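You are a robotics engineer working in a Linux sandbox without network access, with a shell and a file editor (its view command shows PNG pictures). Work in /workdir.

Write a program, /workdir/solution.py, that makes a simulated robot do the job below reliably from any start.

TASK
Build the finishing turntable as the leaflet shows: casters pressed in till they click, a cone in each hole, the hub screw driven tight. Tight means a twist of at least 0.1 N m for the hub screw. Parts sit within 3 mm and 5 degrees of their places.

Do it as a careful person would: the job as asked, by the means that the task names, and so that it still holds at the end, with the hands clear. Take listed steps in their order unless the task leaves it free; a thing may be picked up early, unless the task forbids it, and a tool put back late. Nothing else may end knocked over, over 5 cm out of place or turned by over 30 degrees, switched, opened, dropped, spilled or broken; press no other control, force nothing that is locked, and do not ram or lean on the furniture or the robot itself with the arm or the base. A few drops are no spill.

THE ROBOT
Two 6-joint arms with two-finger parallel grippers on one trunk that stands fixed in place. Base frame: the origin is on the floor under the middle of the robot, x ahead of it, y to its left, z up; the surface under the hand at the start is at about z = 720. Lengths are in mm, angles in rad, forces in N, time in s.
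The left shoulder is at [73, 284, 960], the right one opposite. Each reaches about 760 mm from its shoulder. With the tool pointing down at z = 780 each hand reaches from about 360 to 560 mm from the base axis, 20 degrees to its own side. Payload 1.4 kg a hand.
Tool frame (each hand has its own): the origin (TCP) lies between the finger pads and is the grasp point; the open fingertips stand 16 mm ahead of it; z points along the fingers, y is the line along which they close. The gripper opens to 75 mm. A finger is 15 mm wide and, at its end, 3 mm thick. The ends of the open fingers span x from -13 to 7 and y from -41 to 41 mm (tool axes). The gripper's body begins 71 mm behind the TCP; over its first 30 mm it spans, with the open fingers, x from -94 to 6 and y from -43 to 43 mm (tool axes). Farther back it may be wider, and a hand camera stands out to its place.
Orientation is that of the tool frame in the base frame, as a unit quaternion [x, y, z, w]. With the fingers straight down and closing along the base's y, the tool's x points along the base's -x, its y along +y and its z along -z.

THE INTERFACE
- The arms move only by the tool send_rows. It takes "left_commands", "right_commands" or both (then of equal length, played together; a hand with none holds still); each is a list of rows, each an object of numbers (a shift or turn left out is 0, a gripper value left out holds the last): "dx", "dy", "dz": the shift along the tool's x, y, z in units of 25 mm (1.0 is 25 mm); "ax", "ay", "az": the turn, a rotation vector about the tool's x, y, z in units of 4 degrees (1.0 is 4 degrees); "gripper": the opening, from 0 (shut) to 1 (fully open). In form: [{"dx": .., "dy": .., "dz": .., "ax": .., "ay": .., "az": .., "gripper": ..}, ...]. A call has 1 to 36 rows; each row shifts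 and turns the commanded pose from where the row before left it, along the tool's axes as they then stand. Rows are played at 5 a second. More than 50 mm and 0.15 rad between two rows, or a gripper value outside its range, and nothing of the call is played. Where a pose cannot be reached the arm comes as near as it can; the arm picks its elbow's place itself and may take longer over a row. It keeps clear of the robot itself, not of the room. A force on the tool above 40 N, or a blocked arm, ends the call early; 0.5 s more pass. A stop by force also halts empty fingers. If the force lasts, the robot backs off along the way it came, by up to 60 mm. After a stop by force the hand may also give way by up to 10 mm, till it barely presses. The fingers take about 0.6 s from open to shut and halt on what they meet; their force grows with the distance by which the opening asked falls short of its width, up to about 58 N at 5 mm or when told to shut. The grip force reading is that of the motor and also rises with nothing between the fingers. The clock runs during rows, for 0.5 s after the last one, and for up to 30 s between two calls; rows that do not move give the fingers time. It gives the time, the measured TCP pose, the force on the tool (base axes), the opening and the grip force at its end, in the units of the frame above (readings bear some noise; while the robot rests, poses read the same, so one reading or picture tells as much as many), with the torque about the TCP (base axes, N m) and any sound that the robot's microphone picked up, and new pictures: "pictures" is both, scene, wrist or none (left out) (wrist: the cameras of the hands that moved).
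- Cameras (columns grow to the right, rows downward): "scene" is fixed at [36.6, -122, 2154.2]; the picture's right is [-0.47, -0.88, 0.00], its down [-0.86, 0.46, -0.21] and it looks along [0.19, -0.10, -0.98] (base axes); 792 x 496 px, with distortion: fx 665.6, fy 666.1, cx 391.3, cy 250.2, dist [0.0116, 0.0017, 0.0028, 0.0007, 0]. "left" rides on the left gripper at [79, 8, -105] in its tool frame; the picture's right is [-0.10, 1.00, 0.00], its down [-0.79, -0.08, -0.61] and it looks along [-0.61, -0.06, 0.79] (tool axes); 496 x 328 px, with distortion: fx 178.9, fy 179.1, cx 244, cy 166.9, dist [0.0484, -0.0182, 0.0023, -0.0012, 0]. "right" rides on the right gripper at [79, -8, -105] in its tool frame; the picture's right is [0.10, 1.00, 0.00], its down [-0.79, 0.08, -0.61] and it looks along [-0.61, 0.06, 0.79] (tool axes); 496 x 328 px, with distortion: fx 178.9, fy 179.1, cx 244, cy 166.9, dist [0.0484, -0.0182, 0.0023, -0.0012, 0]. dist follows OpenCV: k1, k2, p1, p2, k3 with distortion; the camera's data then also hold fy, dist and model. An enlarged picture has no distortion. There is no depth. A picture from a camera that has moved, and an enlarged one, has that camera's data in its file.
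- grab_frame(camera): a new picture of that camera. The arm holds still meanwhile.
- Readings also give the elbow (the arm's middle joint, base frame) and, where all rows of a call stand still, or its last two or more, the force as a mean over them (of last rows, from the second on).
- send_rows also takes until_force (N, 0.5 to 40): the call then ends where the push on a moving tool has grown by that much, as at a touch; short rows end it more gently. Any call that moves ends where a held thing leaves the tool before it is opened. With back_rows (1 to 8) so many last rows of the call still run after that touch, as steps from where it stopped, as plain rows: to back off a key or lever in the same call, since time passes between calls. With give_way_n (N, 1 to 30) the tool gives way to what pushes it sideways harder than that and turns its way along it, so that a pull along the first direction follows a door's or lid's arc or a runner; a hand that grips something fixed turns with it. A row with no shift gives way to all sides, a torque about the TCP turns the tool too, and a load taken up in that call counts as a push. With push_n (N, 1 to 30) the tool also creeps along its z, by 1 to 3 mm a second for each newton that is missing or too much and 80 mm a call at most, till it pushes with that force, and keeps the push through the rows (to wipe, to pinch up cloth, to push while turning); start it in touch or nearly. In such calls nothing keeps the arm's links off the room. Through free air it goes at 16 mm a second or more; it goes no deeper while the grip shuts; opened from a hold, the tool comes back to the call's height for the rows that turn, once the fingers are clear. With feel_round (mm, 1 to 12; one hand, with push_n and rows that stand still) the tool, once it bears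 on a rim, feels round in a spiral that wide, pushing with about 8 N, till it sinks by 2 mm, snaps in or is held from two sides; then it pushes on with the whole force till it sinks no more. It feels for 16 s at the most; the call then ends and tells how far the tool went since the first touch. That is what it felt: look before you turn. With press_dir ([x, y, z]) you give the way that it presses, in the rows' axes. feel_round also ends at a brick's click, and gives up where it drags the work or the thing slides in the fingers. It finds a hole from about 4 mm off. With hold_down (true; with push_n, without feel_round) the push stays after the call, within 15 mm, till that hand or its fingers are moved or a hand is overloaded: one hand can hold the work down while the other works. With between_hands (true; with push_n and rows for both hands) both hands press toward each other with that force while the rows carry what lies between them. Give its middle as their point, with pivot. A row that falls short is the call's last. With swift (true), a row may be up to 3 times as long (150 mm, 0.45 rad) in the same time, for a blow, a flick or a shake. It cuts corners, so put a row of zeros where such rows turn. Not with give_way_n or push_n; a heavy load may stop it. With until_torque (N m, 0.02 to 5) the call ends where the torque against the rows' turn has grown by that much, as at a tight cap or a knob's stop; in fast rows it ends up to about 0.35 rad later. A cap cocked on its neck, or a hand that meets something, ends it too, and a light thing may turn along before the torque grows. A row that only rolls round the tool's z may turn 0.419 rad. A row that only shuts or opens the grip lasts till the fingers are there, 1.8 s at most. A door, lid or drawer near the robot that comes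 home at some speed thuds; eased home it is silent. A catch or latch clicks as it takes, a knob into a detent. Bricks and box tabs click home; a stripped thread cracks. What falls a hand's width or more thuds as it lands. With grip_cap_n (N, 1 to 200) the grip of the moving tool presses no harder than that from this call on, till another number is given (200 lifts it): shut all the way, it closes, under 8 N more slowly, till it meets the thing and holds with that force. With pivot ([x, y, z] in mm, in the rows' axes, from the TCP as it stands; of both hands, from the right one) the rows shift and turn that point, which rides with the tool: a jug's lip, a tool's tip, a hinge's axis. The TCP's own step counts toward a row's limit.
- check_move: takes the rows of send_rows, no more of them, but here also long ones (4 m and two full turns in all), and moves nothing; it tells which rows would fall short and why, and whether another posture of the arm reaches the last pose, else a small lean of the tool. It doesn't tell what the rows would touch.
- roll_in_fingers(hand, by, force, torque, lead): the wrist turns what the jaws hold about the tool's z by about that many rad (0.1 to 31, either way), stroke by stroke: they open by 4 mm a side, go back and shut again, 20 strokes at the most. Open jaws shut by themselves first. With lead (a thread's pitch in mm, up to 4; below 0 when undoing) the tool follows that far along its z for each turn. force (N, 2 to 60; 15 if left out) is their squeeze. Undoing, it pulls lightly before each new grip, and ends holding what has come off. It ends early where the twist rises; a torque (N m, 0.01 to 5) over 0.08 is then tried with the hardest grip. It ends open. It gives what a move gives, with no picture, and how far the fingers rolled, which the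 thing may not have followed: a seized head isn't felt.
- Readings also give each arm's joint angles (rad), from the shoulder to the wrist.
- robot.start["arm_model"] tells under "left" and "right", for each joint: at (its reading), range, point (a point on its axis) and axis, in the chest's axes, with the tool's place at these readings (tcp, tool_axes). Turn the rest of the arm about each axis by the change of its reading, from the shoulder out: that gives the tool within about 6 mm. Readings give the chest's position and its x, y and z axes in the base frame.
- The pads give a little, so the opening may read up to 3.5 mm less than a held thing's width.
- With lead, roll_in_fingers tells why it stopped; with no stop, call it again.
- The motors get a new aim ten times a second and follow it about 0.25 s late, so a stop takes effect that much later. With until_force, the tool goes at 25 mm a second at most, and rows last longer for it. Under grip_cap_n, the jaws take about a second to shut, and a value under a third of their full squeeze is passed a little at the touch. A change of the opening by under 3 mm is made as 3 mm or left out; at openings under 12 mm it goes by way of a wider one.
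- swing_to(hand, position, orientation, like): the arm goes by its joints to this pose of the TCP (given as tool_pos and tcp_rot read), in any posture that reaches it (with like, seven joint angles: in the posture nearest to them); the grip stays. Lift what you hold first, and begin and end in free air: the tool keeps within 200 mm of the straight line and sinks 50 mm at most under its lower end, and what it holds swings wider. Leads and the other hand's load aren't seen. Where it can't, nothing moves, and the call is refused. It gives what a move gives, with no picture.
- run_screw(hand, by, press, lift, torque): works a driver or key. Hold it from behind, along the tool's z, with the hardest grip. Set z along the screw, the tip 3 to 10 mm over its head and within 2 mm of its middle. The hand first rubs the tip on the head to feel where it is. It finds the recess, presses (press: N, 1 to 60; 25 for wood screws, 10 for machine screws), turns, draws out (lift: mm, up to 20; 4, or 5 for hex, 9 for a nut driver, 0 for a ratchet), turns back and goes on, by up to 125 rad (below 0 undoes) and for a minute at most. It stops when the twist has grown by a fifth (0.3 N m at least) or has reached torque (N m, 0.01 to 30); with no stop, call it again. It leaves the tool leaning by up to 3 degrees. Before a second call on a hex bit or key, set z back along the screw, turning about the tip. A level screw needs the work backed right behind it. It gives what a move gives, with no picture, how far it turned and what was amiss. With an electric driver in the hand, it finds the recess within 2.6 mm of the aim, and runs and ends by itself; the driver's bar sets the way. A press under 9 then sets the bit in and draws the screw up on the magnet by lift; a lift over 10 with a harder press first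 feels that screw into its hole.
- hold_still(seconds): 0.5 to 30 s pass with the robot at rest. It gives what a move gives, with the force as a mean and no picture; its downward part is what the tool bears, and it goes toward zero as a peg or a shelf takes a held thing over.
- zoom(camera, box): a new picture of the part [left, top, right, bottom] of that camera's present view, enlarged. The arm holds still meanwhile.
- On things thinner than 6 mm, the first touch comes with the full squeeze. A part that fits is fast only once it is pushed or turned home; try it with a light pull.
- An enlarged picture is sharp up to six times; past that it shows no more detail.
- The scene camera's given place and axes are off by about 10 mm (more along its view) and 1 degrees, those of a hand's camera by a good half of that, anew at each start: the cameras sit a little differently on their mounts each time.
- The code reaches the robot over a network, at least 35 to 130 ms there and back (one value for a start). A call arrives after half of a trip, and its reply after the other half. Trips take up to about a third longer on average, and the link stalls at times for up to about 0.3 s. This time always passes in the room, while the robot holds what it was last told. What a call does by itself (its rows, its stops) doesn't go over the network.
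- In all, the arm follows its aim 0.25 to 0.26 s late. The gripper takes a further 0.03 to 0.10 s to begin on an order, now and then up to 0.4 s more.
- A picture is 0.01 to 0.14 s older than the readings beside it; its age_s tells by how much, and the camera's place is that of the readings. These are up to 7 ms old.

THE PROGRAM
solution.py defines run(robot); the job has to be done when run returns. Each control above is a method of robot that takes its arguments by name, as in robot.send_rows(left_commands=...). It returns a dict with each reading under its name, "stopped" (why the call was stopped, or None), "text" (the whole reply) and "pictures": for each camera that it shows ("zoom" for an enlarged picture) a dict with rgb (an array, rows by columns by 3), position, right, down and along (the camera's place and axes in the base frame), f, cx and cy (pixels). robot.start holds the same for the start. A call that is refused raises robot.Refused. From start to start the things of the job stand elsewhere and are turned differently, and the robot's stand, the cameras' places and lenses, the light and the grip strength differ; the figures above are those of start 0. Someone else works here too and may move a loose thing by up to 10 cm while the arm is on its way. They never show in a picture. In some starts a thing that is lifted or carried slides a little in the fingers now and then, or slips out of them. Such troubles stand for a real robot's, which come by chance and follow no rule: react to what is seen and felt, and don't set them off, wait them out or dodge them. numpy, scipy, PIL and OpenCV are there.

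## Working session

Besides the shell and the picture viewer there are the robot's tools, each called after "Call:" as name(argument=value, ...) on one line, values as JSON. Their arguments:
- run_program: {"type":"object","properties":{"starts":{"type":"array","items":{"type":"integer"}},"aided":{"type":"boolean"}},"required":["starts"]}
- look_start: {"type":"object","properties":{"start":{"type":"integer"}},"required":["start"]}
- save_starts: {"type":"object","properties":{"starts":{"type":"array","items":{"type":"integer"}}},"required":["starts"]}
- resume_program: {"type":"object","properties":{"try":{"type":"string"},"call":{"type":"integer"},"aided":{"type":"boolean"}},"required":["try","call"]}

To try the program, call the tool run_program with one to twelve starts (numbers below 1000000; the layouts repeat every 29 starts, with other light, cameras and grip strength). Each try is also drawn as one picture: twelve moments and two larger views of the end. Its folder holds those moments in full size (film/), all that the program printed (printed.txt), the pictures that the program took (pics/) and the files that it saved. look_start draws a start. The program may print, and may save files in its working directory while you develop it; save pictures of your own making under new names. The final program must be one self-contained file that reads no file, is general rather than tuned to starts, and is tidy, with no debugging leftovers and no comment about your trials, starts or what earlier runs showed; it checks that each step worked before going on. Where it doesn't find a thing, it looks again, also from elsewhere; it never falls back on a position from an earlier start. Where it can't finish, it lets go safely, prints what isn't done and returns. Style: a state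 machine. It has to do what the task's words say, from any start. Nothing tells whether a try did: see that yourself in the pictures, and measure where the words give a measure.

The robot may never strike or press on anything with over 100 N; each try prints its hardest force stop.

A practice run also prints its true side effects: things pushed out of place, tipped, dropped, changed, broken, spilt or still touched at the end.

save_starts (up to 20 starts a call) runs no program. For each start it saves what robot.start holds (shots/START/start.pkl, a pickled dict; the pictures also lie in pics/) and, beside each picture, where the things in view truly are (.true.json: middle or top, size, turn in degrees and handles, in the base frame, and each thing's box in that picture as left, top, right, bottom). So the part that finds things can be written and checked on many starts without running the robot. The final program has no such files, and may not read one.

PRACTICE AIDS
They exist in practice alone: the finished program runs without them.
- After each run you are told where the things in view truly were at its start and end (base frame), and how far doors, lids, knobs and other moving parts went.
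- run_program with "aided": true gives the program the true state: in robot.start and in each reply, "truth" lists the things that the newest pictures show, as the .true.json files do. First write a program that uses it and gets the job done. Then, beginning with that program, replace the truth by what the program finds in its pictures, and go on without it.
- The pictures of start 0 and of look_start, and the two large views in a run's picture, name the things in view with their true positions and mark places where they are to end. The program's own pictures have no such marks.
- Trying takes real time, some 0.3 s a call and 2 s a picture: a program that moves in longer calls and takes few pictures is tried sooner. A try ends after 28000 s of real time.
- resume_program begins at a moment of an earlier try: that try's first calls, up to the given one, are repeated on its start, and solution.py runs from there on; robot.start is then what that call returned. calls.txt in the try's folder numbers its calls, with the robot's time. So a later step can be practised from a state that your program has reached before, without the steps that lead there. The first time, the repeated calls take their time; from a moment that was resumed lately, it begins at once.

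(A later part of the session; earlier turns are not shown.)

```bash
cd /workdir && ls && wc -l src/* && cat dev/job.py && cat s.py && cat snap.py && cat build.py
```

```text
an1.py
an2.py
bak
build.py
calls29.pkl
data.py
dev
devtools.py
edit.py
exp
kin.py
lag.npy
mont.py
o.sh
p1.py
p2.py
p3.py
pics
runs
s.py
shots
show.py
snap.py
solution.py
src
start0
t1.py
t10.py
t11.py
t12.py
t13.py
t14.py
t15.py
t16.py
t17.py
t18.py
t19.py
t2.py
t20.py
t21.py
t22.py
t23.py
t24.py
t25.py
t26.py
t27.py
t28.py
t29.py
t3.py
t4.py
t5.py
t6.py
t7.py
t7b.py
t8.py
t9.py
truths.pkl
v.py
view
   160 src/a_geometry.py
   262 src/c_view.py
   288 src/d_shapes.py
   162 src/e_calibration.py
   161 src/f_plates.py
   219 src/g_arm.py
   210 src/h_scene.py
   180 src/i_parts.py
   143 src/j_pilot.py
   207 src/k_hand.py
   212 src/l_cell.py
   107 src/m_plan.py
   552 src/n_job.py
  2863 total
# ---- dev wrapper for the whole job
import zlib as _zl, io as _io, os as _os, resource as _res
NAMES={'painting cone':CONE,'ball caster':CASTER,'bronze sleeve':SLEEVE,'hub washer':WASHER,'hub screw':SCREW,'turntable platter':PLATTER,'turntable base':BASE}
SHAPES={s.name:s for s in (BASE,PLATTER,PLATTER_RIM,CASTER_TRAY,CONE_TRAY,HUB_TRAY,BLOCK,DRIVER,HEAD,*KIT)}
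_G=globals()
class _P(_pk.Pickler):
    def persistent_id(s,o):
        if o is s.job.robot: return ('robot',)
        if o is s.job.scene.ground: return ('ground',)
        if isinstance(o,(Plate,Solid,Driver)): return ('shape',o.name)
        if isinstance(o,type) and _G.get(o.__name__) is o: return ('class',o.__name__)
        if isinstance(o,np.ndarray) and o.dtype==np.uint8 and o.ndim==3: return ('zeros',o.shape)
class _U(_pk.Unpickler):
    def persistent_load(s,p):
        return {'robot':lambda:s.robot,'ground':lambda:np.zeros(FINE.shape,np.float32),'shape':lambda:SHAPES[p[1]],'class':lambda:_G[p[1]],'zeros':lambda:np.zeros(p[1],np.uint8)}[p[0]]()
def snapshot(job,state):
    b=_io.BytesIO(); p=_P(b); p.job=job; p.dump(job)
    with open('states.pkl','ab') as f: _pk.dump((job.robot.n,job.robot.t,state.name,_zl.compress(b.getvalue())),f)
def snapshots(run):
    with open(f'/workdir/runs/{run}/states.pkl','rb') as f:
        while True:
            try: yield _pk.load(f)
            except Exception: return
def restore(blob,robot):
    u=_U(_io.BytesIO(_zl.decompress(blob))); u.robot=robot; job=u.load(); job.scene.lay_ground()
    class R: start=_pk.load(open('/workdir/runs/014_start0/log.pkl','rb'))[2]
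    fresh=Job(R)
    for a,b in [(job,fresh),(job.cell,fresh.cell),(job.scene,fresh.scene),*zip(job.cell.arms.values(),fresh.cell.arms.values())]:
        for k,v in vars(b).items():
            if k not in vars(a) and k not in ('steps','filled','cones'): setattr(a,k,v)
    return job
def f1(x): return '('+' '.join('%.1f'%v for v in np.ravel(x))+')'
def f0(x): return '('+' '.join('%.0f'%v for v in np.ravel(x))+')'
def true_near(robot,shape,p):
    ts=[t for t in robot.truth or [] if NAMES.get(t['name']) is shape]
    if not ts: return ''
    t=min(ts,key=lambda t:length(np.array(t['centre'])-p)); return f"T{f0(t['centre'])}t{t['tilt']}"
def around(cls,name,after):
    f=getattr(cls,name) if not isinstance(cls,dict) else cls[name]
    def g(*a,**k):
        t0=_time.process_time(); r=f(*a,**k); after(r,_time.process_time()-t0,*a,**k); return r
    if isinstance(cls,dict): cls[name]=g
    else: setattr(cls,name,g)
def say(*a): print('   ',*a)
def instrument(robot):
    S={'state':''}
    def kept(v,dt,a,*b,**k): keep(S['state'],v,n=robot.n,held=a.held and (a.held.shape.name,a.held.pose))
    around(Arm,'picture',kept)
    around(Hand,'peck',lambda r,dt,a,rim:say('peck depth %.1f'%r,'#%d'%robot.n))
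    steer=Arm.steer
    def st2(a,target,point,tol,*b):
        n=robot.n; m0=target-place(a.pose@shift(*point)); steer(a,target,point,tol,*b); m=target-place(a.pose@shift(*point)); w=a.sinking(point)[0]
        if np.max(tol)>3: m,m0=[np.r_[(x+w*x[2])[:2],x[2]] for x in (m,m0)]
        say('steer',robot.n-n,f1(m0),'->',f1(m),'tilt %.1f'%tilt_of(a.pose@a.held.pose) if a.held else '','J3 %.2f'%a.q[2])
    Arm.steer=st2
    touch=Hand.touch_at
    def tch(a,h):
        b=a.foot; touch(a,h); m=a.foot-place(S['job'].move.seat.mouth); say('touch corr',f1(a.foot-b),'miss',f1(m[:2]))
    Hand.touch_at=tch
    around(Cell,'relate_platter',lambda r,dt,c,a,h:say('touch platter miss',f1(a.foot-place(S['job'].move.seat.mouth))))
    def filled(r,dt,seat,views):
        fit=fit_pose(seat,np.eye(4),views,spread_matrix(4,3),(4.0,2.5,1.5,1.0,0.6))
        say('seat',r,'%.1f mm %.1f deg %.2f'%(length(carry(fit.pose,seat.shape.middle)-seat.shape.middle)[0],tilt_of(fit.pose),fit.support),f1([cone_votes(v,fit.pose) for v in views]) if seat.shape is CONE else '',f0(seat.middle),true_near(robot,seat.shape,seat.middle))
    around(Seat,'is_filled',filled)
    def insp(r,dt,a):
        p=a.held.pose; say('held %.2f'%r,f1(a.pinched(p)),'lean %.1f %.1f'%(np.degrees(np.arctan2(p[0,2],-p[2,2])),np.degrees(np.arcsin(p[1,2]))),'h %.1f'%((a.pinched(p)-place(p))@p[:3,2]),'w',a.opening)
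    around(Hand,'inspect',insp)
    around(Cell,'fit_plate',lambda r,dt,c,plate,view,*b:say('plate',plate.name,'%.2f'%r.support,'sight %.2f'%r.in_sight,f1(step_between(c.scene.fixtures[plate].pose,r.pose)[2:]*[57.3,1,1,1]),'#%d'%robot.n))
    around(_G,'find_parts',lambda r,dt,sc,*b:say('found %.0fs'%dt,'; '.join(f'{p.shape.name}{f0(p.middle)}t{tilt_of(p.pose):.0f} a{p.agreement:.2f} {true_near(robot,p.shape,p.middle) if len(r)<5 else ""}' for p in r)))
    around(_G,'relocate',lambda r,dt,sc,part,*b:say('reloc',None if r is None else f1(place(r)-place(part.pose))))
    def pm(m,dt,c,part,*b):
        say('plan %.0fs'%dt,m and f"{m.arm.hand} cost {m.cost:.1f} {'seat' if m.seat else 'TABLE'}{f0(place(m.setting@m.grasp))} t{tilt_of(m.setting@m.grasp):.0f} slant {180-tilt_of(m.taking):.0f}/{180-tilt_of(m.setting):.0f} open {m.opening}")
    around(_G,'plan_move',pm)
    around(_G,'pin',lambda r,dt,*b:say('pin %.2f'%r))
    around(_G,'find_bit',lambda r,dt,v,g,s:say('bit %.2f'%r[1],'vs guess',f1(place(r[0])-place(g)),'miss',f1(place(r[0])-place(S['job'].screw_top)),'tilt %.1f'%tilt_of(r[0])))
    around(Hand,'grip',lambda r,dt,a,p:say('grip',a.opening))
    around(Calibration,'find_fingers',lambda r,dt,c,h,v:say('fingers',h,r))
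    read=Arm.read
    def rd(a,reply):
        if reply.get('heard') and reply is not getattr(a,'reply',None): say('HEARD',reply['heard'],'#%d'%robot.n)
        read(a,reply)
    Arm.read=rd
    step=Job.step
    def st(job,state):
        S['state']=state.name; S['job']=job
        if job.cell.survey is None: snapshot(job,state)
        print(f'#{robot.n} {robot.t:.0f}s cpu{_time.process_time():.0f} {state.name}',job.free[0].shape.name if job.free else '',len(job.free))
        age=(_time.time()-T0)/60
        alive=[d for d in _os.listdir('..') if d[:3]==_os.path.basename(_os.getcwd())[:3] and _os.path.exists(f'../{d}/out.txt') and not _os.path.exists(f'../{d}/done')]
        if STOP(job,state) or age>CAP or (age>SOFT and len(alive)<=FEW) or job.troubles>TROUBLES and not job.quitting:
            print('STOPPED age %.0f'%age); raise SystemError('stop')
        return step(job,state)
    Job.step=st
    for name in [s.name.lower() for s in State if s is not State.DONE]:
        def wrap(f):
            def g(job):
                try: return f(job)
                except (ValueError,IndexError): _tb.print_exc(file=_sys.stdout); raise
            return g
        setattr(Job,name,wrap(getattr(Job,name)))
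    return S
def verdict(robot):
    robot.grab_frame(camera='scene'); T=robot.truth or []
    get=lambda n:[t for t in T if t['name']==n]
    for n in NAMES:
        print('END',n,' '.join(f"{f0(t['centre'])}t{t['tilt']}" for t in get(n)))
    print('END',[(t['name'][-5:],t['centre'],t.get('tilt',t.get('now'))) for t in T if 'screwdriver' in t['name']])
STOP,CAP,SOFT,FEW,TROUBLES=(lambda job,state:False),52,42,3,10
T0=_time.time()
def go(robot):
    S=instrument(robot)
    try:
        if robot.start['time_s']>0:
            run=open('/workdir/resume.txt').read().split()[0]; t=robot.start['time_s']
            n,t0,name,blob=min(snapshots(run),key=lambda s:abs(s[1]-t)+1e-9*s[0]); print('resumed',n,t0,t,name)
            job=restore(blob,robot); robot.n,robot.t=n,t
            job.run(State[name])
        else: Job(robot).run()
    except SystemError: pass
    finally:
        print('END t %.0f calls %d cpu %.0f mem %d'%(robot.t,robot.n,_time.process_time(),_res.getrusage(0).ru_maxrss/1024))
        print('END wall %.0f min'%((_time.time()-T0)/60)); open('done','w')
        if robot.truth: verdict(robot)
import sys,re
def summary(run,lo=0,hi=1e9):
    out=[]; cur=None
    for l in open(f'/workdir/runs/{run}/out.txt'):
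        l=re.sub(' +',' ',l.rstrip())
        m=re.match(r'#(\d+) (\d+)s cpu(\d+) (\w+) ?(\w*) (\d+)',l)
        if m:
            n,t,st=int(m[1]),int(m[2]),m[4]
            if st in('CHOOSE','SURVEY') or cur is None: cur=[n,f'#{n} {t}s {m[5]}{m[6]}:']; out.append(cur)
            else: cur[1]+=' '+{'EXAMINE':'E','TAKE':'T','CARRY':'C','INSERT':'I','CLICK':'K','CHECK':'CH','SET_DOWN':'SD','RECOVER':'R','SEARCH':'S'}.get(st,st)
        elif cur is None: continue
        elif l.startswith(' plan'):
            m=re.search(r'(left|right) cost (\S+) (\w+).* t(\d+) slant (\S+)',l); cur[1]+=f'[{m[1][0]}{float(m[2]):.0f}{"" if m[3]=="seat" else " TAB"+m[4]} {m[5]}]' if m else '[none]'
        elif l.startswith(' peck'): cur[1]+='+' if 'True' in l else '-'
        elif l.startswith(' seat'): cur[1]+='('+' '.join(l.split()[1:6:2])+')'
        elif l.startswith(' HEARD'): cur[1]+='"'+l.split()[1][:5]
        elif not l.startswith(' ') and not l.startswith('END '): cur[1]+=' !'+l.split(': ',1)[-1].replace('the ','')[:38]+'!'
        elif l.startswith('END t '): out.append([n,l])
    for n,l in out:
        if lo<=n<=hi: print(re.sub(r'(.{8,90}?)\1{2,}',r'\1 (x)',l)[:330])
for r in sys.argv[1].split(','): print('==',r); summary(r,*map(float,sys.argv[2:]))
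import sys
from devtools import *
exec(source()); exec(open('dev/rec.py').read()); exec(open('dev/job.py').read())
class FakeRobot:
    Refused=KeyError; n=t=0; truth=None
def job_at(run,n,name=None):
    s=[s for s in snapshots(run) if s[0]>=n and name in (None,s[2])][0]; print('snapshot',s[:3]); return restore(s[3],FakeRobot())
def views(run,a,b=None):
    out=[]
    with open(f'/workdir/runs/{run}/views.pkl','rb') as f:
        while True:
            try: t=pickle.load(f)
            except Exception: break
            n=t[8].get('n',0)
            if n>(b or a): break
            if n>=a:
                p=dict(t[1],rgb=cv2.imdecode(t[1]['rgb'],1)); v=View(p,*t[2:6]); v.pose,v.tool=t[6:8]; v.tag=t[0]; v.more=t[8]; v.n=n; out.append(v)
    return out
def draw(v,things,k=1,col=(255,255,0)):
    im=cv2.resize(np.ascontiguousarray(v.rgb[...,::-1]),None,fx=k,fy=k)
    for t in things:
        if v.scale(t.middle)<50:
            for u in t.shape.edges(v,t.pose).seen(v,t.pose)[1]:
                if abs(u).max()<3000: cv2.circle(im,tuple(np.rint((u+.5)*k-.5).astype(int)),1,col,-1)
    cv2.putText(im,f'{v.n} {v.tag}',(4,22),0,.7,(0,255,255),2)
    return im
import sys,glob
from devtools import source
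s=source()
if len(sys.argv)>1: s+='\n\n'+open('dev/rec.py').read()+''.join('\n\n'+open(f).read() for f in sys.argv[1:])
open('solution.py','w').write(s); compile(s,'solution.py','exec'); print(len(s.split('\n')),'lines')
```

```bash
cd /workdir && cat src/a_geometry.py src/c_view.py src/d_shapes.py
```

```text
import copy
from collections import Counter, namedtuple
from enum import Enum, auto
from itertools import islice

import cv2
import numpy as np
from scipy.spatial.transform import Rotation

cv2.setNumThreads(1)


# ---------------------------------------------------------------- poses (4 x 4, mm)

def turn(axis, angle):
    """Pose(s) turned about axis 0, 1 or 2."""
    angle = np.asarray(angle, float)
    T = np.tile(np.eye(4), angle.shape + (1, 1))
    i, j = (axis + 1) % 3, (axis + 2) % 3
    T[..., i, i] = T[..., j, j] = np.cos(angle)
    T[..., j, i] = np.sin(angle)
    T[..., i, j] = -T[..., j, i]
    return T


def shift(x=0.0, y=0.0, z=0.0):
    """Pose(s) shifted by x, y, z."""
    p = np.stack(np.broadcast_arrays(x, y, z), -1).astype(float)
    T = np.tile(np.eye(4), p.shape[:-1] + (1, 1))
    T[..., :3, 3] = p
    return T


def inverse(T):
    U = np.array(T)
    U[..., :3, :3] = np.swapaxes(T[..., :3, :3], -1, -2)
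    U[..., :3, 3] = -(U[..., :3, :3] @ T[..., :3, 3:])[..., 0]
    return U


def carry(T, points):
    """Points (n x 3) taken through pose(s) T."""
    return points @ np.swapaxes(T[..., :3, :3], -1, -2) + T[..., None, :3, 3]


def place(T):
    return T[..., :3, 3]


def placed(T, position):
    U = np.array(T)
    U[..., :3, 3] = position
    return U


def raised(T, height):
    return shift(z=height) @ T


def nudged(T, step):
    """T turned about its own origin by step[:3] and shifted by step[3:], in the outer axes."""
    U = np.array(T)
    U[:3, :3] = cv2.Rodrigues(np.array(step[:3], float))[0] @ T[:3, :3]
    U[:3, 3] += step[3:]
    return U


def step_between(A, B):
    """The step for which nudged(A, step) is B."""
    return np.r_[Rotation.from_matrix(B[:3, :3] @ A[:3, :3].T).as_rotvec(), place(B) - place(A)]


def length(v):
    return np.linalg.norm(v, axis=-1)


def unit(v):
    return v / np.maximum(length(v), 1e-9)[..., None]


def ring(radius, z, count, centre=(0.0, 0.0)):
    a = np.arange(count) * 2 * np.pi / count
    return np.c_[centre[0] + radius * np.cos(a), centre[1] + radius * np.sin(a), np.full(count, float(z))]


def grid(*axes):
    """All combinations of the values along the axes, one to a row."""
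    return np.stack(np.meshgrid(*axes, indexing="ij"), -1).reshape(-1, len(axes))


def tilt_of(T):
    """Angle (degrees) between the pose's z and the vertical."""
    return np.degrees(np.arccos(np.clip(T[..., 2, 2], -1, 1)))


def leaning(position, heading, tilt):
    """Pose whose z leans by tilt toward the compass heading (degrees); its y stays level."""
    return placed(turn(2, np.radians(heading)) @ turn(1, np.radians(tilt)), position)


FINGERS_DOWN = np.diag([-1.0, 1.0, -1.0, 1.0])


def hand_pose(position, yaw, pitch):
    """Tool pose whose fingers point down and, by pitch, toward the heading yaw (degrees)."""
    return leaning(position, yaw, -np.asarray(pitch)) @ FINGERS_DOWN


# ---------------------------------------------------------------- arm kinematics

SIDES = {"left": 1.0, "right": -1.0}
SHOULDER_OUT, UPPER_ARM, FOREARM, WRIST = 20.0, 264.0, (245.0, 60.0), 74.0
WRIST_TO_TCP = np.array([44.0, 0.0, 166.25])
JOINT_LOW = np.array([-2.583, -1.535, 0.50, -1.535, 0.035, -2.059])
JOINT_HIGH = np.array([3.019, 2.059, 3.054, 1.535, 3.106, 2.059])


def shoulder(side):
    return np.array([60.0, 300.0 * side, 960.0])


def joint_frames(side, q):
    """For joint angles (... x 6): a point on each joint's axis, the axes, and the tool pose."""
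    q = np.asarray(q, float)
    links = ((shift(*shoulder(side)), 2, -side, 0.0), (shift(SHOULDER_OUT), 1, 1.0, 0.0),
             (shift(z=UPPER_ARM), 1, 1.0, np.pi / 2), (shift(FOREARM[0], 0, FOREARM[1]), 1, 1.0, np.pi / 2),
             (shift(z=-WRIST), 0, side, np.pi / 2), (np.eye(4), 2, side, 0.0))
    T, points, axes = np.eye(4), [], []
    for k, (link, axis, sense, zero) in enumerate(links):
        T = T @ link @ turn(axis, sense * (q[..., k] - zero))
        points.append(place(T))
        axes.append(sense * T[..., :3, axis])
    return np.stack(points, -2), np.stack(axes, -2), T @ FINGERS_DOWN @ shift(*WRIST_TO_TCP)


def forward(side, q):
    return joint_frames(side, q)[2]


def joints_for(side, T):
    """Elbow-up joint angles for tool pose(s) T; an arm too short for it comes out straight."""
    wrist = place(T) - T[..., :3, :3] @ WRIST_TO_TCP - shoulder(side)
    swing = np.arctan2(wrist[..., 1], wrist[..., 0])
    M = turn(2, -swing) @ T @ FINGERS_DOWN
    pitch = np.arctan2(M[..., 0, 2], M[..., 2, 2])
    out = length(wrist[..., :2]) - SHOULDER_OUT + WRIST * np.sin(pitch)
    up = wrist[..., 2] + WRIST * np.cos(pitch)
    fore = np.hypot(*FOREARM)
    cosine = np.clip((out ** 2 + up ** 2 - UPPER_ARM ** 2 - fore ** 2) / (2 * UPPER_ARM * fore), -1, 1)
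    bend = np.arccos(cosine)
    lift = np.arctan2(out, up) - np.arctan2(fore * np.sin(bend), UPPER_ARM + fore * cosine)
    elbow = bend + np.arctan2(FOREARM[1], FOREARM[0])
    return np.stack([-side * swing, lift, elbow, pitch + np.pi - lift - elbow,
                     np.pi / 2 - side * np.arcsin(np.clip(M[..., 1, 2], -1, 1)),
                     side * np.arctan2(M[..., 1, 0], M[..., 1, 1])], -1)


def joint_room(q):
    """How far (rad) the joints are from their nearest end."""
    return np.minimum(q - JOINT_LOW, JOINT_HIGH - q).min(-1)
# ---------------------------------------------------------------- pictures and edge fitting

YELLOW, STEEL, BLACK, DARK, GREEN, RED, BROWN, BARE, WOOD = range(9)


def ramp(value, none, full):
    return np.clip((value - none) / (full - none), 0, 1)


def picture_pose(picture):
    axes = np.array([picture["right"], picture["down"], picture["along"]], float).T
    T = placed(np.eye(4), picture["position"])
    T[:3, :3] = Rotation.from_matrix(axes).as_matrix()
    return T


def sample(image, uv):
    """Bilinear samples of an image at pixel positions (... x 2)."""
    flat = np.asarray(uv, np.float32).reshape(-1, 2)
    count = len(flat)
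    grid = np.zeros((-(-max(count, 1) // 1024) * 1024, 2), np.float32)
    grid[:count] = flat
    out = cv2.remap(image, grid.reshape(-1, 1024, 2), None, cv2.INTER_LINEAR, borderMode=cv2.BORDER_REPLICATE)
    return out.reshape((-1,) + image.shape[2:])[:count].reshape(np.shape(uv)[:-1] + image.shape[2:])


class View:
    """One undistorted picture of a hand camera, with the arm's state when it was taken."""

    def __init__(self, picture, hand, q, play, opening):
        self.rgb = np.ascontiguousarray(picture["rgb"], np.uint8)
        self.focal, self.centre = float(picture["f"]), np.array([picture["cx"], picture["cy"]], float)
        self.size = np.array(self.rgb.shape[1::-1])
        self.hand, self.q, self.play, self.opening = hand, q, play, opening
        self.smooth = cv2.GaussianBlur(self.rgb.astype(np.float32), (0, 0), 0.7)
        self.clear = np.ones(self.rgb.shape[:2], np.uint8)
        self.pose = self.tool = None

    @property
    def eye(self):
        return place(self.pose)

    def project(self, points):
        local = (points - self.eye) @ self.pose[:3, :3]
        return local[..., :2] / np.maximum(local[..., 2:], 1.0) * self.focal + self.centre

    def scale(self, point):
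        """Pixels per mm at a point."""
        return self.focal / np.maximum((point - self.eye) @ self.pose[:3, 2], 1.0)

    def rays(self, uv):
        flat = (np.asarray(uv, float) - self.centre) / self.focal
        return unit(np.concatenate([flat, np.ones_like(flat[..., :1])], -1) @ self.pose[:3, :3].T)

    def at_height(self, uv, z):
        rays = self.rays(uv)
        return self.eye + rays * (z - self.eye[2]) / np.minimum(rays[..., 2:], -0.02)

    def open_at(self, uv, border=2):
        """Which pixel positions lie in the picture and are not hidden by the robot."""
        return ((uv > border) & (uv < self.size - 1 - border)).all(-1) & (self.clear[self.index(uv)] > 0)

    def index(self, uv):
        column, row = np.moveaxis(np.clip(uv + 0.5, 0, self.size - 1).astype(int), -1, 0)
        return row, column

    def paint(self, mask, hulls, value=1):
        """Fill the outlines of convex point sets into a mask."""
        for points in hulls:
            uv = np.clip(self.project(points), -5000, 5000)
            cv2.fillConvexPoly(mask, cv2.convexHull(np.round(uv * 8).astype(np.int32)), value, shift=3)
        return mask

    def colours(self, woods=()):
        """How far each pixel is of each colour of the kit. Woods are the outlines of wooden things,
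        on which a grey must be purer to count."""
        red, green, blue = np.moveaxis(self.smooth, -1, 0)
        warmth = (red - blue) / (red + blue + 14)
        limit = np.full(warmth.shape, 0.15, np.float32)
        for hulls in woods:
            inside = cv2.dilate(self.paint(self.blank(), hulls), np.ones((5, 5))) > 0
            if inside.sum() > 50:
                limit[inside] = np.clip(0.5 * np.median(warmth[inside]), 0.03, 0.15)
        grey = ramp(warmth - limit, 0.04, -0.04) * ramp((green - red) / (green + red + 14), 0.16, 0.10)
        brown = (warmth > 0.13) & (warmth < 0.62) & (green > 0.53 * red - 2) & (green < 0.88 * red)
        plain = brown & (warmth > 0.2) & (green < 0.8 * red)
        table = float(np.percentile(red[plain], 35)) if plain.sum() > 500 else 60.0
        richness = (green - blue) / (green + blue + 14)
        yellow = ramp(richness, 0.36, 0.52) * ramp(green / (red + 1) + 0.6 * np.maximum(richness - 0.5, 0), 0.52, 0.62)
        maps = {YELLOW: yellow * ramp(green / (red + 1), 1.2, 1.05),
                STEEL: grey * ramp(green / table, 0.6, 1.2),
                BLACK: grey * ramp(green / table, 2.4, 1.5) * ramp(green / table, 0.08, 0.2),
                DARK: ramp(red / table, 1.0, 0.5),
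                GREEN: ramp((green - red) / (green + red + 14), 0.12, 0.25) * ramp((green - blue) / (green + blue + 14), 0.08, 0.18),
                RED: (red > 2.8 * np.maximum(green, blue)) & (red > 0.9 * table + 10),
                BROWN: brown & ((warmth < 0.5) | (red < 2.0 * table)),
                BARE: brown & (warmth > 0.17) & (green < 0.84 * red) & (red < 2.0 * table),
                WOOD: (warmth > 0.04) & (warmth < 0.55) & (green > 0.62 * red) & (red > 1.7 * table)}
        return np.dstack([maps[key] for key in sorted(maps)]).astype(np.float32)

    def alone(self):
        """The same picture in its camera's own frame, with nothing masked."""
        other = copy.copy(self)
        other.pose, other.clear = np.eye(4), np.ones_like(self.clear)
        return other

    def from_frame(self, T):
        """The same picture with its camera placed in the axes of a pose."""
        other = copy.copy(self)
        other.pose = inverse(T) @ self.pose
        return other

    def without(self, hulls):
        """The same picture with these outlines masked."""
        other = copy.copy(self)
        other.clear = self.paint(self.clear.copy(), [hull for hull in hulls if self.scale(hull).max() < 50], 0)
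        return other

    def without_yellow(self):
        other = copy.copy(self)
        other.clear = self.clear * cv2.erode((self.colours()[..., YELLOW] < 0.5).astype(np.uint8), np.ones((5, 5)))
        return other

    def blank(self):
        return np.zeros(self.rgb.shape[:2], np.uint8)


class Edges:
    """Points on a shape's visible edges: place, tangent, outward direction, and whether
    the outside is brighter (+1), darker (-1) or either (0)."""

    def __init__(self, points, tangents, outward, contrast=0.0):
        self.points, self.tangents, self.outward = points, tangents, outward
        self.contrast = np.broadcast_to(np.asarray(contrast, float), len(points))

    def __getitem__(self, keep):
        return Edges(self.points[keep], self.tangents[keep], self.outward[keep], self.contrast[keep])

    def shifted(self, by):
        return Edges(self.points + by, self.tangents, self.outward, self.contrast)

    @staticmethod
    def join(parts):
        fields = ("points", "tangents", "outward", "contrast")
        return Edges(*(np.concatenate([getattr(part, name) for part in parts]) for name in fields))

    @staticmethod
    def circle(radius, z, count, centre=(0.0, 0.0), contrast=0.0):
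        outward = ring(1.0, 0.0, count)
        return Edges(ring(radius, z, count, centre), outward[:, [1, 0, 2]] * [-1, 1, 0], outward, contrast)

    @staticmethod
    def line(a, b, outward, count, contrast=0.0):
        a, b = np.array(a, float), np.array(b, float)
        points = a + (b - a) * ((np.arange(count) + 0.5) / count)[:, None]
        return Edges(points, np.tile(unit(b - a), (count, 1)), np.tile(np.array(outward, float), (count, 1)), contrast)

    @staticmethod
    def box(low, high, eye, outline_only=False):
        """The edges of a box that are seen from the eye."""
        corners, parts = np.array([low, high], float), []
        for along, a, b in grid(range(3), range(2), range(2)):
            i, j = (along + 1) % 3, (along + 2) % 3
            ends, outward = corners.copy(), np.zeros(3)
            ends[:, [i, j]], outward[[i, j]] = (corners[a, i], corners[b, j]), (2 * a - 1, 2 * b - 1)
            faces = (outward * (eye - ends[0]) > 0).sum()
            if faces == 1 or faces == 2 and not outline_only:
                parts.append(Edges.line(*ends, outward, int(length(ends[1] - ends[0]) / 5) + 1))
        return Edges.join(parts)

    def seen(self, view, T):
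        """World points, their pixels and their outward normals in the picture."""
        world = carry(T, self.points)
        R = np.swapaxes(T[..., :3, :3], -1, -2)
        uv = view.project(world)
        along = unit(view.project(world + 0.1 * self.tangents @ R) - uv)
        normal = along[..., ::-1] * [1, -1]
        side = ((view.project(world + 0.1 * self.outward @ R) - uv) * normal).sum(-1)
        return world, uv, normal * np.where(side < 0, -1, 1)[..., None]


def edge_strength(inner, outer, contrast):
    """How much two neighbouring colours differ, relative to their brightness."""
    change = (outer - inner) / (outer + inner + 30.0)
    grey = change.mean(-1)
    tint = length(change - grey[..., None])
    return np.where(grey * contrast < 0, 0.15, 1.0) * np.sqrt(grey ** 2 + 1.5 * tint ** 2)


def find_edges(view, uv, normal, contrast, reach):
    """Search along the normals; gives the offset (px) and strength of the likeliest edge."""
    steps = np.arange(-np.ceil(reach) - 1.5, np.ceil(reach) + 1.6, 0.5)
    colours = sample(view.smooth, uv[:, None] + normal[:, None] * steps[:, None])
    strength = edge_strength(colours[:, :-4], colours[:, 4:], contrast[:, None])
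    slope = length(colours[:, 4:] - colours[:, :-4])
    offsets = steps[2:-2]
    peak = (slope[:, 1:-1] >= slope[:, :-2]) & (slope[:, 1:-1] >= slope[:, 2:])
    merit = peak * np.tanh(strength[:, 1:-1] / 0.15) * np.exp(-0.5 * (offsets[1:-1] / (0.7 * reach)) ** 2)
    best, rows = merit.argmax(1) + 1, np.arange(len(uv))
    before, at, after = slope[rows, best - 1], slope[rows, best], slope[rows, best + 1]
    fraction = np.clip(0.5 * (before - after) / np.minimum(before - 2 * at + after, -1e-6), -1, 1)
< truncated lines 362-447 >
...          self.rim = ring(half[0], thickness, 40)
            self.outline = Edges.circle(half[0], thickness, 90, contrast=-1)
        else:
            self.rim = np.array([[a * half[0], b * half[1], thickness] for a, b in ((1, 1), (-1, 1), (-1, -1), (1, -1))])
            self.outline = Edges.join([Edges.line(a, b, unit((a + b) * [1, 1, 0]), 20, -1)
                                       for a, b in zip(self.rim, np.roll(self.rim, -1, 0))])
        self.all_edges = Edges.join([self.outline] + [Edges.circle(hole_radius, thickness, 16, hole, 1)
                                                      for hole in self.holes])
        self.extent, self.middle = length(self.rim).max() + 10, np.array([[0, 0, thickness / 2]])
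        self.spheres = np.c_[ring(half[0] - thickness / 2, thickness / 2, 36), np.full(36, thickness / 2)]

    def hole(self, index):
        return np.r_[self.holes[index], self.thickness]

    def turned_like(self, T, other):
        """Of the poses that look the same as T, the one nearest to the other."""
        poses = T @ turn(2, 2 * np.pi * np.arange(self.turns) / self.turns)
        return poses[(poses[:, :3, 0] @ other[:3, 0]).argmax()]

    def edges(self, view, T):
        return self.all_edges

    def hulls(self, T):
        pillars = [np.r_[ring(radius, self.thickness, 12, (x, y)), ring(radius, top, 12, (x, y))]
                   for x, y, radius, top in self.pillars]
        return [carry(T, points) for points in [np.r_[self.rim, self.rim * [1, 1, 0]]] + pillars]

    def emboss(self, ground, T):
        FINE.fill(ground, carry(T, self.rim), T[2, 3] + self.thickness)
        for hole in self.holes:
            FINE.fill(ground, carry(T, ring(self.hole_radius + 1.2, 0, 16, hole)), T[2, 3])
        for x, y, radius, top in self.pillars:
            FINE.fill(ground, carry(T, ring(radius - 1.2, 0, 16, (x, y))), T[2, 3] + top)

    def distance(self, points):
        if len(self.half) == 1:
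            nearest = pillar_distance(points, 0, 0, self.half[0], 0, self.thickness)
        else:
            nearest = box_distance(points, self.rim[2] * [1, 1, 0], self.rim[0])
        for x, y, radius, top in self.pillars:
            nearest = np.minimum(nearest, pillar_distance(points, x, y, radius, 0, top))
        return nearest


class Block(Plate):
    """A plate so thick that its sides show."""

    def edges(self, view, T):
        return Edges.box(self.rim[2] * [1, 1, 0], self.rim[0], carry(inverse(T), view.eye[None])[0], outline_only=True)


class Solid:
    """A turned part; its origin is the middle of its lower end.

    The profile is a closed outline of radius and height, anticlockwise. Rests are the tilts at
    which it lies still on a flat top. Metal shows its colour only where it mirrors the room above."""

    def __init__(self, name, profile, colour, rests, metal=False, bore=0.0):
        self.name, self.colour, self.rests, self.metal = name, colour, rests, metal
        self.profile = np.array(profile, float)
        self.radius, self.height = self.profile.max(0)
        self.extent = length(self.profile).max()
        self.middle = np.array([[0, 0, self.height / 2]])
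        self.stretches = [(a, b) for a, b in zip(self.profile, np.roll(self.profile, -1, 0)) if a[0] + b[0] > 0]
        corners = np.r_[self.profile, [[0, 0], [0, self.height]]]
        self.outer = cv2.convexHull(corners.astype(np.float32))[:, 0].astype(float)
        self.faces = unit((np.roll(self.outer, -1, 0) - self.outer)[:, ::-1] * [1, -1])
        self.hull = np.concatenate([ring(r, z, 16) for r, z in self.outer if r > 0] + [[[0, 0, self.height]]])
        self.section = cv2.fillPoly(np.zeros((int(self.height * 8) + 17, int(self.radius * 8) + 9), np.uint8),
                                    [np.round(self.profile * 8 + [0, 8]).astype(np.int32)], 1)
        self.section = cv2.erode(self.section, np.ones((3, 3), np.uint8))
        self.spheres = np.c_[self.hull[::2], np.zeros(len(self.hull[::2]))]
        self._spread_probes(bore)

    def _spread_probes(self, bore):
        """Points all over the surface, with normal, area and colour; a bore counts as a dark lid."""
        spacing = np.sqrt(self.radius * (self.radius + self.height)) / 5
        ends = [z for r, z in self.profile if r == bore]
        skins = [(a, b, self.colour) for a, b in self.stretches if max(a[0], b[0]) > bore]
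        if bore:
            skins += [(np.array([0, min(ends)]), np.array([bore, min(ends)]), DARK),
                      (np.array([bore, max(ends)]), np.array([0, max(ends)]), DARK)]
        probes = []
        for a, b, colour in skins:
            out, up = unit(b - a)[::-1] * [1, -1]
            count = int(np.ceil(length(b - a) / spacing))
            for r, z in a + (b - a) * ((np.arange(count) + 0.5) / count)[:, None]:
                around = max(int(2 * np.pi * r / spacing), 4)
                area = 2 * np.pi * r * length(b - a) / count / around
                probes.append(np.c_[ring(r, z, around), ring(out, up, around), np.tile([area, colour], (around, 1))])
        probes = np.concatenate(probes)
        self.points, self.normals, self.areas = probes[:, :3], probes[:, 3:6], probes[:, 6]
        self.colours = probes[:, 7].astype(int)
        self.skin = np.concatenate([self.points[self.colours != DARK]] + [ring(r, z, 16) for r, z in self.profile])
        self.bulk = (self.areas @ self.points / self.areas.sum())[None]
        directions = leaning(np.zeros(3), *grid(np.arange(0, 360, 15), np.arange(0, 181, 5)).T)[:, None, :3, 2]
        self.unhidden = ~self.hides(self.points + 0.3 * self.normals, directions).reshape(24, 37, -1)

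    def hides(self, points, directions):
        """Whether the part itself lies in the way from points on it along directions."""
        hidden = False
        for step in np.geomspace(0.6, 2 * self.extent, 22):
            way = points + step * directions
            row = np.clip(np.round(way[..., 2] * 8 + 8).astype(int), 0, self.section.shape[0] - 1)
            column = np.minimum(np.round(np.hypot(way[..., 0], way[..., 1]) * 8).astype(int), self.section.shape[1] - 1)
            hidden = hidden | (self.section[row, column] > 0)
        return hidden

    def areas_seen(self, eyes):
        """The probes' areas, or zero where the part hides them from the eyes (in its own axes)."""
        toward = unit(eyes - self.middle)
        heading, tilt = np.degrees([np.arctan2(toward[:, 1], toward[:, 0]), np.arccos(np.clip(toward[:, 2], -1, 1))])
        return self.areas * self.unhidden[np.rint(heading / 15).astype(int) % 24, np.rint(tilt / 5).astype(int)]

    def edges(self, view, T):
        eye = carry(inverse(T), view.eye[None])[0]
        parts = [Edges.circle(r, z, int(np.clip(3 * r, 12, 40))) for r, z in self.profile if r > 2]
        for a, b in self.stretches:
            out, up = unit(b - a)[::-1] * [1, -1]
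            cosine = (a[0] - (eye[2] - a[1]) * up / max(out, 0.01)) / max(length(eye[:2]), 1e-6)
            if out > 0.2 and length(b - a) > 1.5 and abs(cosine) < 1:
                for side in (-1, 1):
                    around = turn(2, np.arctan2(eye[1], eye[0]) + side * np.arccos(cosine))
                    start, end, normal = carry(around, np.array([(a[0], 0, a[1]), (b[0], 0, b[1]), (out, 0, up)]))
                    parts.append(Edges.line(start, end, normal, int(length(b - a) / 1.6) + 1))
        edges = Edges.join(parts)
        return edges[~self.hides(edges.points, unit(eye - edges.points))]

    def hulls(self, T):
        return [carry(T, self.hull)]

    def distance(self, points):
        flat = np.stack([length(points[..., :2]), points[..., 2]], -1)
        sides = self.faces[:, 0] > -0.5
        return (flat @ self.faces[sides].T - (self.faces * self.outer).sum(1)[sides]).max(-1)


class Rod(Solid):
    """A turned part that is told by its lengthwise edges alone."""

    def edges(self, view, T):
        edges = super().edges(view, T)
        return edges[abs(edges.tangents[:, 2]) > 0.9]


class Driver:
    """The electric driver; its origin is the tip of its bit, and its grip pads face along y."""

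    name = "driver"
    BODY = np.array([[-20.0, -19.7, 114.0], [20.0, 19.7, 244.0]])
    BAR = np.array([[-28.0, -4.0, 98.0], [20.0, 4.0, 106.0]])
    SHAFT_RADIUS, COLLAR, REST = 3.4, (14.0, 87.0), TABLE + 6
    APPROACH, DRAW = 75.0, 78.0
    extent, middle = 245.0, np.array([[0, 0, 120.0]])
    spheres = np.r_[grid([0], [0], np.arange(3.4, 87, 8), [SHAFT_RADIUS]), grid([0], [0], [110, 140, 170, 200, 225], [29])]

    def edges(self, view, T):
        eye = carry(inverse(T), view.eye[None])[0]
        body = Edges.box(*self.BODY, eye, outline_only=True)
        body.points[:, :2] *= 1 - 0.05 * abs(np.sin(2 * np.arctan2(eye[1], eye[0])))
        bar = Edges.box(self.BAR[0], self.BAR[1] * [-0.8, 1, 1], eye, outline_only=True)
        return Edges.join([body[body.points[:, 2] < 235], bar[bar.points[:, 0] < -16.1]])

    def emboss(self, ground, T):
        FINE.fill(ground, carry(T, ring(self.COLLAR[0], 0, 12)), T[2, 3] + self.BODY[1, 2])

    def hulls(self, T):
        collar = np.r_[ring(self.COLLAR[0], self.COLLAR[1], 12), ring(self.COLLAR[0], self.BODY[0, 2], 12)]
        shaft = np.r_[ring(self.SHAFT_RADIUS, 0, 8), ring(self.SHAFT_RADIUS, self.COLLAR[1], 8)]
        return [carry(T, points) for points in (grid(*self.BODY.T), grid(*self.BAR.T), collar, shaft)]

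    def distance(self, points):
        return np.minimum.reduce([box_distance(points, *self.BODY), box_distance(points, *self.BAR),
                                  pillar_distance(points, 0, 0, self.COLLAR[0], 0, self.BODY[0, 2])])


class Fingers:
    """The gripper in its tool frame. Each section of a finger is z, least x, greatest x, thickness."""

    TIP = 16.0
    SECTIONS = np.array([[16, -7.5, 5.5, 3], [-11, -26, 6.5, 7], [-35, -47, 7.5, 17], [-52, -94, 8, 23], [-71, -94, 9, 27]])
    BODY = np.array([[x, y, z] for x in (-97, 8) for y in (-66, 66) for z in (-71, -100)], float)
    INNER_EDGE = ((3.5, 16.0), (-5.8, 16.0), (-19.0, -1.5), (-29.0, -13.0))
    OUTER_EDGE = ((2.3, 14.0), (6.3, -10.0), (13.4, -28.0))

    def edges(self, view, T):
        parts = []
        for side in (-1, 1):
            face = side * view.opening / 2
            ridge = [(6.5, face + side * thickness, z) for thickness, z in self.OUTER_EDGE]
            parts += [Edges.line(a, b, (0, side, 0), 10) for a, b in zip(ridge, ridge[1:])]
            parts.append(Edges.line((5, face + 0.4 * side, self.TIP), (5, face + 1.8 * side, self.TIP), (1, 0, 1), 4))
            if view.opening / 2 > side * carry(inverse(T), view.eye[None])[0, 1] + 6:
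                inner = [(x, face, z) for x, z in self.INNER_EDGE]
                parts += [Edges.line(a, b, (0, -side, 0), 7) for a, b in zip(inner, inner[1:])]
        return Edges.join(parts)

    def spheres(self, opening):
        """The whole hand as rows of x, y, z and radius."""
        balls = []
        for z in (14.5, 10.5, 6.5, 2, -3, -8, -14, -21, -30, -42, -58):
            low, high, thickness = (np.interp(-z, -self.SECTIONS[:, 0], self.SECTIONS[:, k]) for k in (1, 2, 3))
            across = np.linspace(low + thickness / 2, high - thickness / 2, 4)
            balls.append(grid(across, np.array([-0.5, 0.5]) * (opening + thickness), [z], [thickness / 2]))
        return np.concatenate(balls + [grid([-82, -57, -32, -7], [-50, -25, 0, 25, 50], [-86], [16]),
                                       grid([-44], [0], [-120, -155, -190], [40]),
                                       grid([10, 35, 60], [0], [-125], [15]), [[86, 0, -114, 26]]])

    def hulls(self, T, opening, margin=1.0):
        pieces = [self.BODY]
        for side in (-1, 1):
            corners = [[[x, side * (opening / 2 + y), z + margin] for x in (low - margin, high + margin)
                        for y in (-margin, thickness + margin)] for z, low, high, thickness in self.SECTIONS]
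            pieces += [np.array(a + b) for a, b in zip(corners, corners[1:])]
        return [carry(T, piece) for piece in pieces]


class Balls:
    """Spheres given as rows of x, y, z and radius."""

    def __init__(self, spheres):
        self.spheres, self.middle = spheres, spheres[:, :3].mean(0)[None]
        self.extent = (length(spheres[:, :3] - self.middle) + spheres[:, 3]).max()

    def distance(self, points):
        return np.minimum.reduce([length(points - ball[:3]) - ball[3] for ball in self.spheres])


FINGERS, DRIVER = Fingers(), Driver()
BASE = Plate("base", (86, 86), 21, ring(64, 0, 6)[:, :2], 8.0, [(0, 0, 6, 67)])
PLATTER = Plate("platter", (92,), 12, ring(70, 0, 6)[:, :2], 4.0, [(0, 0, 22, 28)])
PLATTER_RIM = Plate("platter's rim", PLATTER.half, PLATTER.thickness, (), 0)
CASTER_TRAY = Plate("caster tray", (48, 78), 18, grid([-27, 27], [-54, 0, 54]), 8.7, [(0, y, 4.5, 19) for y in (-71, 71)])
CONE_TRAY = Plate("cone tray", (53, 88), 18, grid([-30, 30], [-60, 0, 60]), 4.7, [(0, y, 4.5, 19) for y in (-81, 81)])
HUB_TRAY = Plate("hub tray", (28, 85), 18, [(0, -60)], 3.5, [(0, 56, 5.5, 30), (0, -78, 4.5, 19), (0, 78, 4.5, 19)])
BLOCK = Block("driver block", (35, 52.5), 70, [(0, 0)], 4.5)

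CONE = Solid("cone", [(0, 0), (2.9, 0), (3.9, 1), (3.9, 8), (14, 8), (14, 17.8), (1, 45.6), (0, 46)], YELLOW, (0, 38, 115))
CASTER = Solid("caster", [(0, 0), (6.7, 0), (7.9, 1.2), (7.9, 10), (11, 10), (11, 19), (10, 20), (6.2, 20), (4.5, 22.4),
                          (2, 23.7), (0, 24)], STEEL, (0, 72), metal=True)
SLEEVE = Solid("sleeve", [(7.2, 0), (9, 0), (10, 1), (10, 45), (9, 46), (7.2, 46), (6.2, 45), (6.2, 1)],
               YELLOW, (0, 90), metal=True, bore=6.2)
WASHER = Solid("washer", [(3.3, 3.6), (10.2, 3.6), (10.2, 0.8), (11, 0), (17, 0), (17, 8), (16, 9), (4.1, 9), (3.3, 8.2)],
               BLACK, (0, 90, 180), bore=3.3)
SCREW = Solid("screw", [(0, 0), (2.9, 0), (2.9, 16), (5.4, 16), (5.4, 18.5), (4, 20), (0, 20)], STEEL, (81, 180), metal=True)
HEAD = Solid("screw head", [(0, 13), (2.9, 13), *SCREW.profile[2:]], STEEL, ())
BIT = Solid("bit", [(0, 0), (0.8, 0), (2.8, 8.5), (2.8, 24.5), (3.4, 25), (3.4, 86), (8.5, 86), (14.3, 94), (14.3, 113), (0, 113)], STEEL, ())
SHAFT = Rod("shaft", BIT.profile, STEEL, ())


def handled(shape, width, grips, stages, weight):
    """Tell how a part is handled: its width (mm) between the fingers, the heights on its axis at which they
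    take it, the tilts at which it may be set down on the table, and its weight (N)."""
    shape.width, shape.grips, shape.stages, shape.weight = width, grips, stages, weight


handled(CONE, 28, [15], (0, 40, 46, 115), 0.1)
handled(CASTER, 22, [17], (0, 72), 0.3)
handled(SLEEVE, 20, [36], (0, 90), 0.7)
handled(WASHER, 34, [6, 3], (0, 12, 90, 95, 180), 0.1)
handled(SCREW, 10.8, [17.5], (81,), 0.05)
handled(PLATTER, 44, [19.5], (0,), 2.0)
handled(DRIVER, 43, range(150, 200, 8), (), 4.3)
KIT = {CASTER: 6, SLEEVE: 1, CONE: 6, WASHER: 1, SCREW: 1}
```

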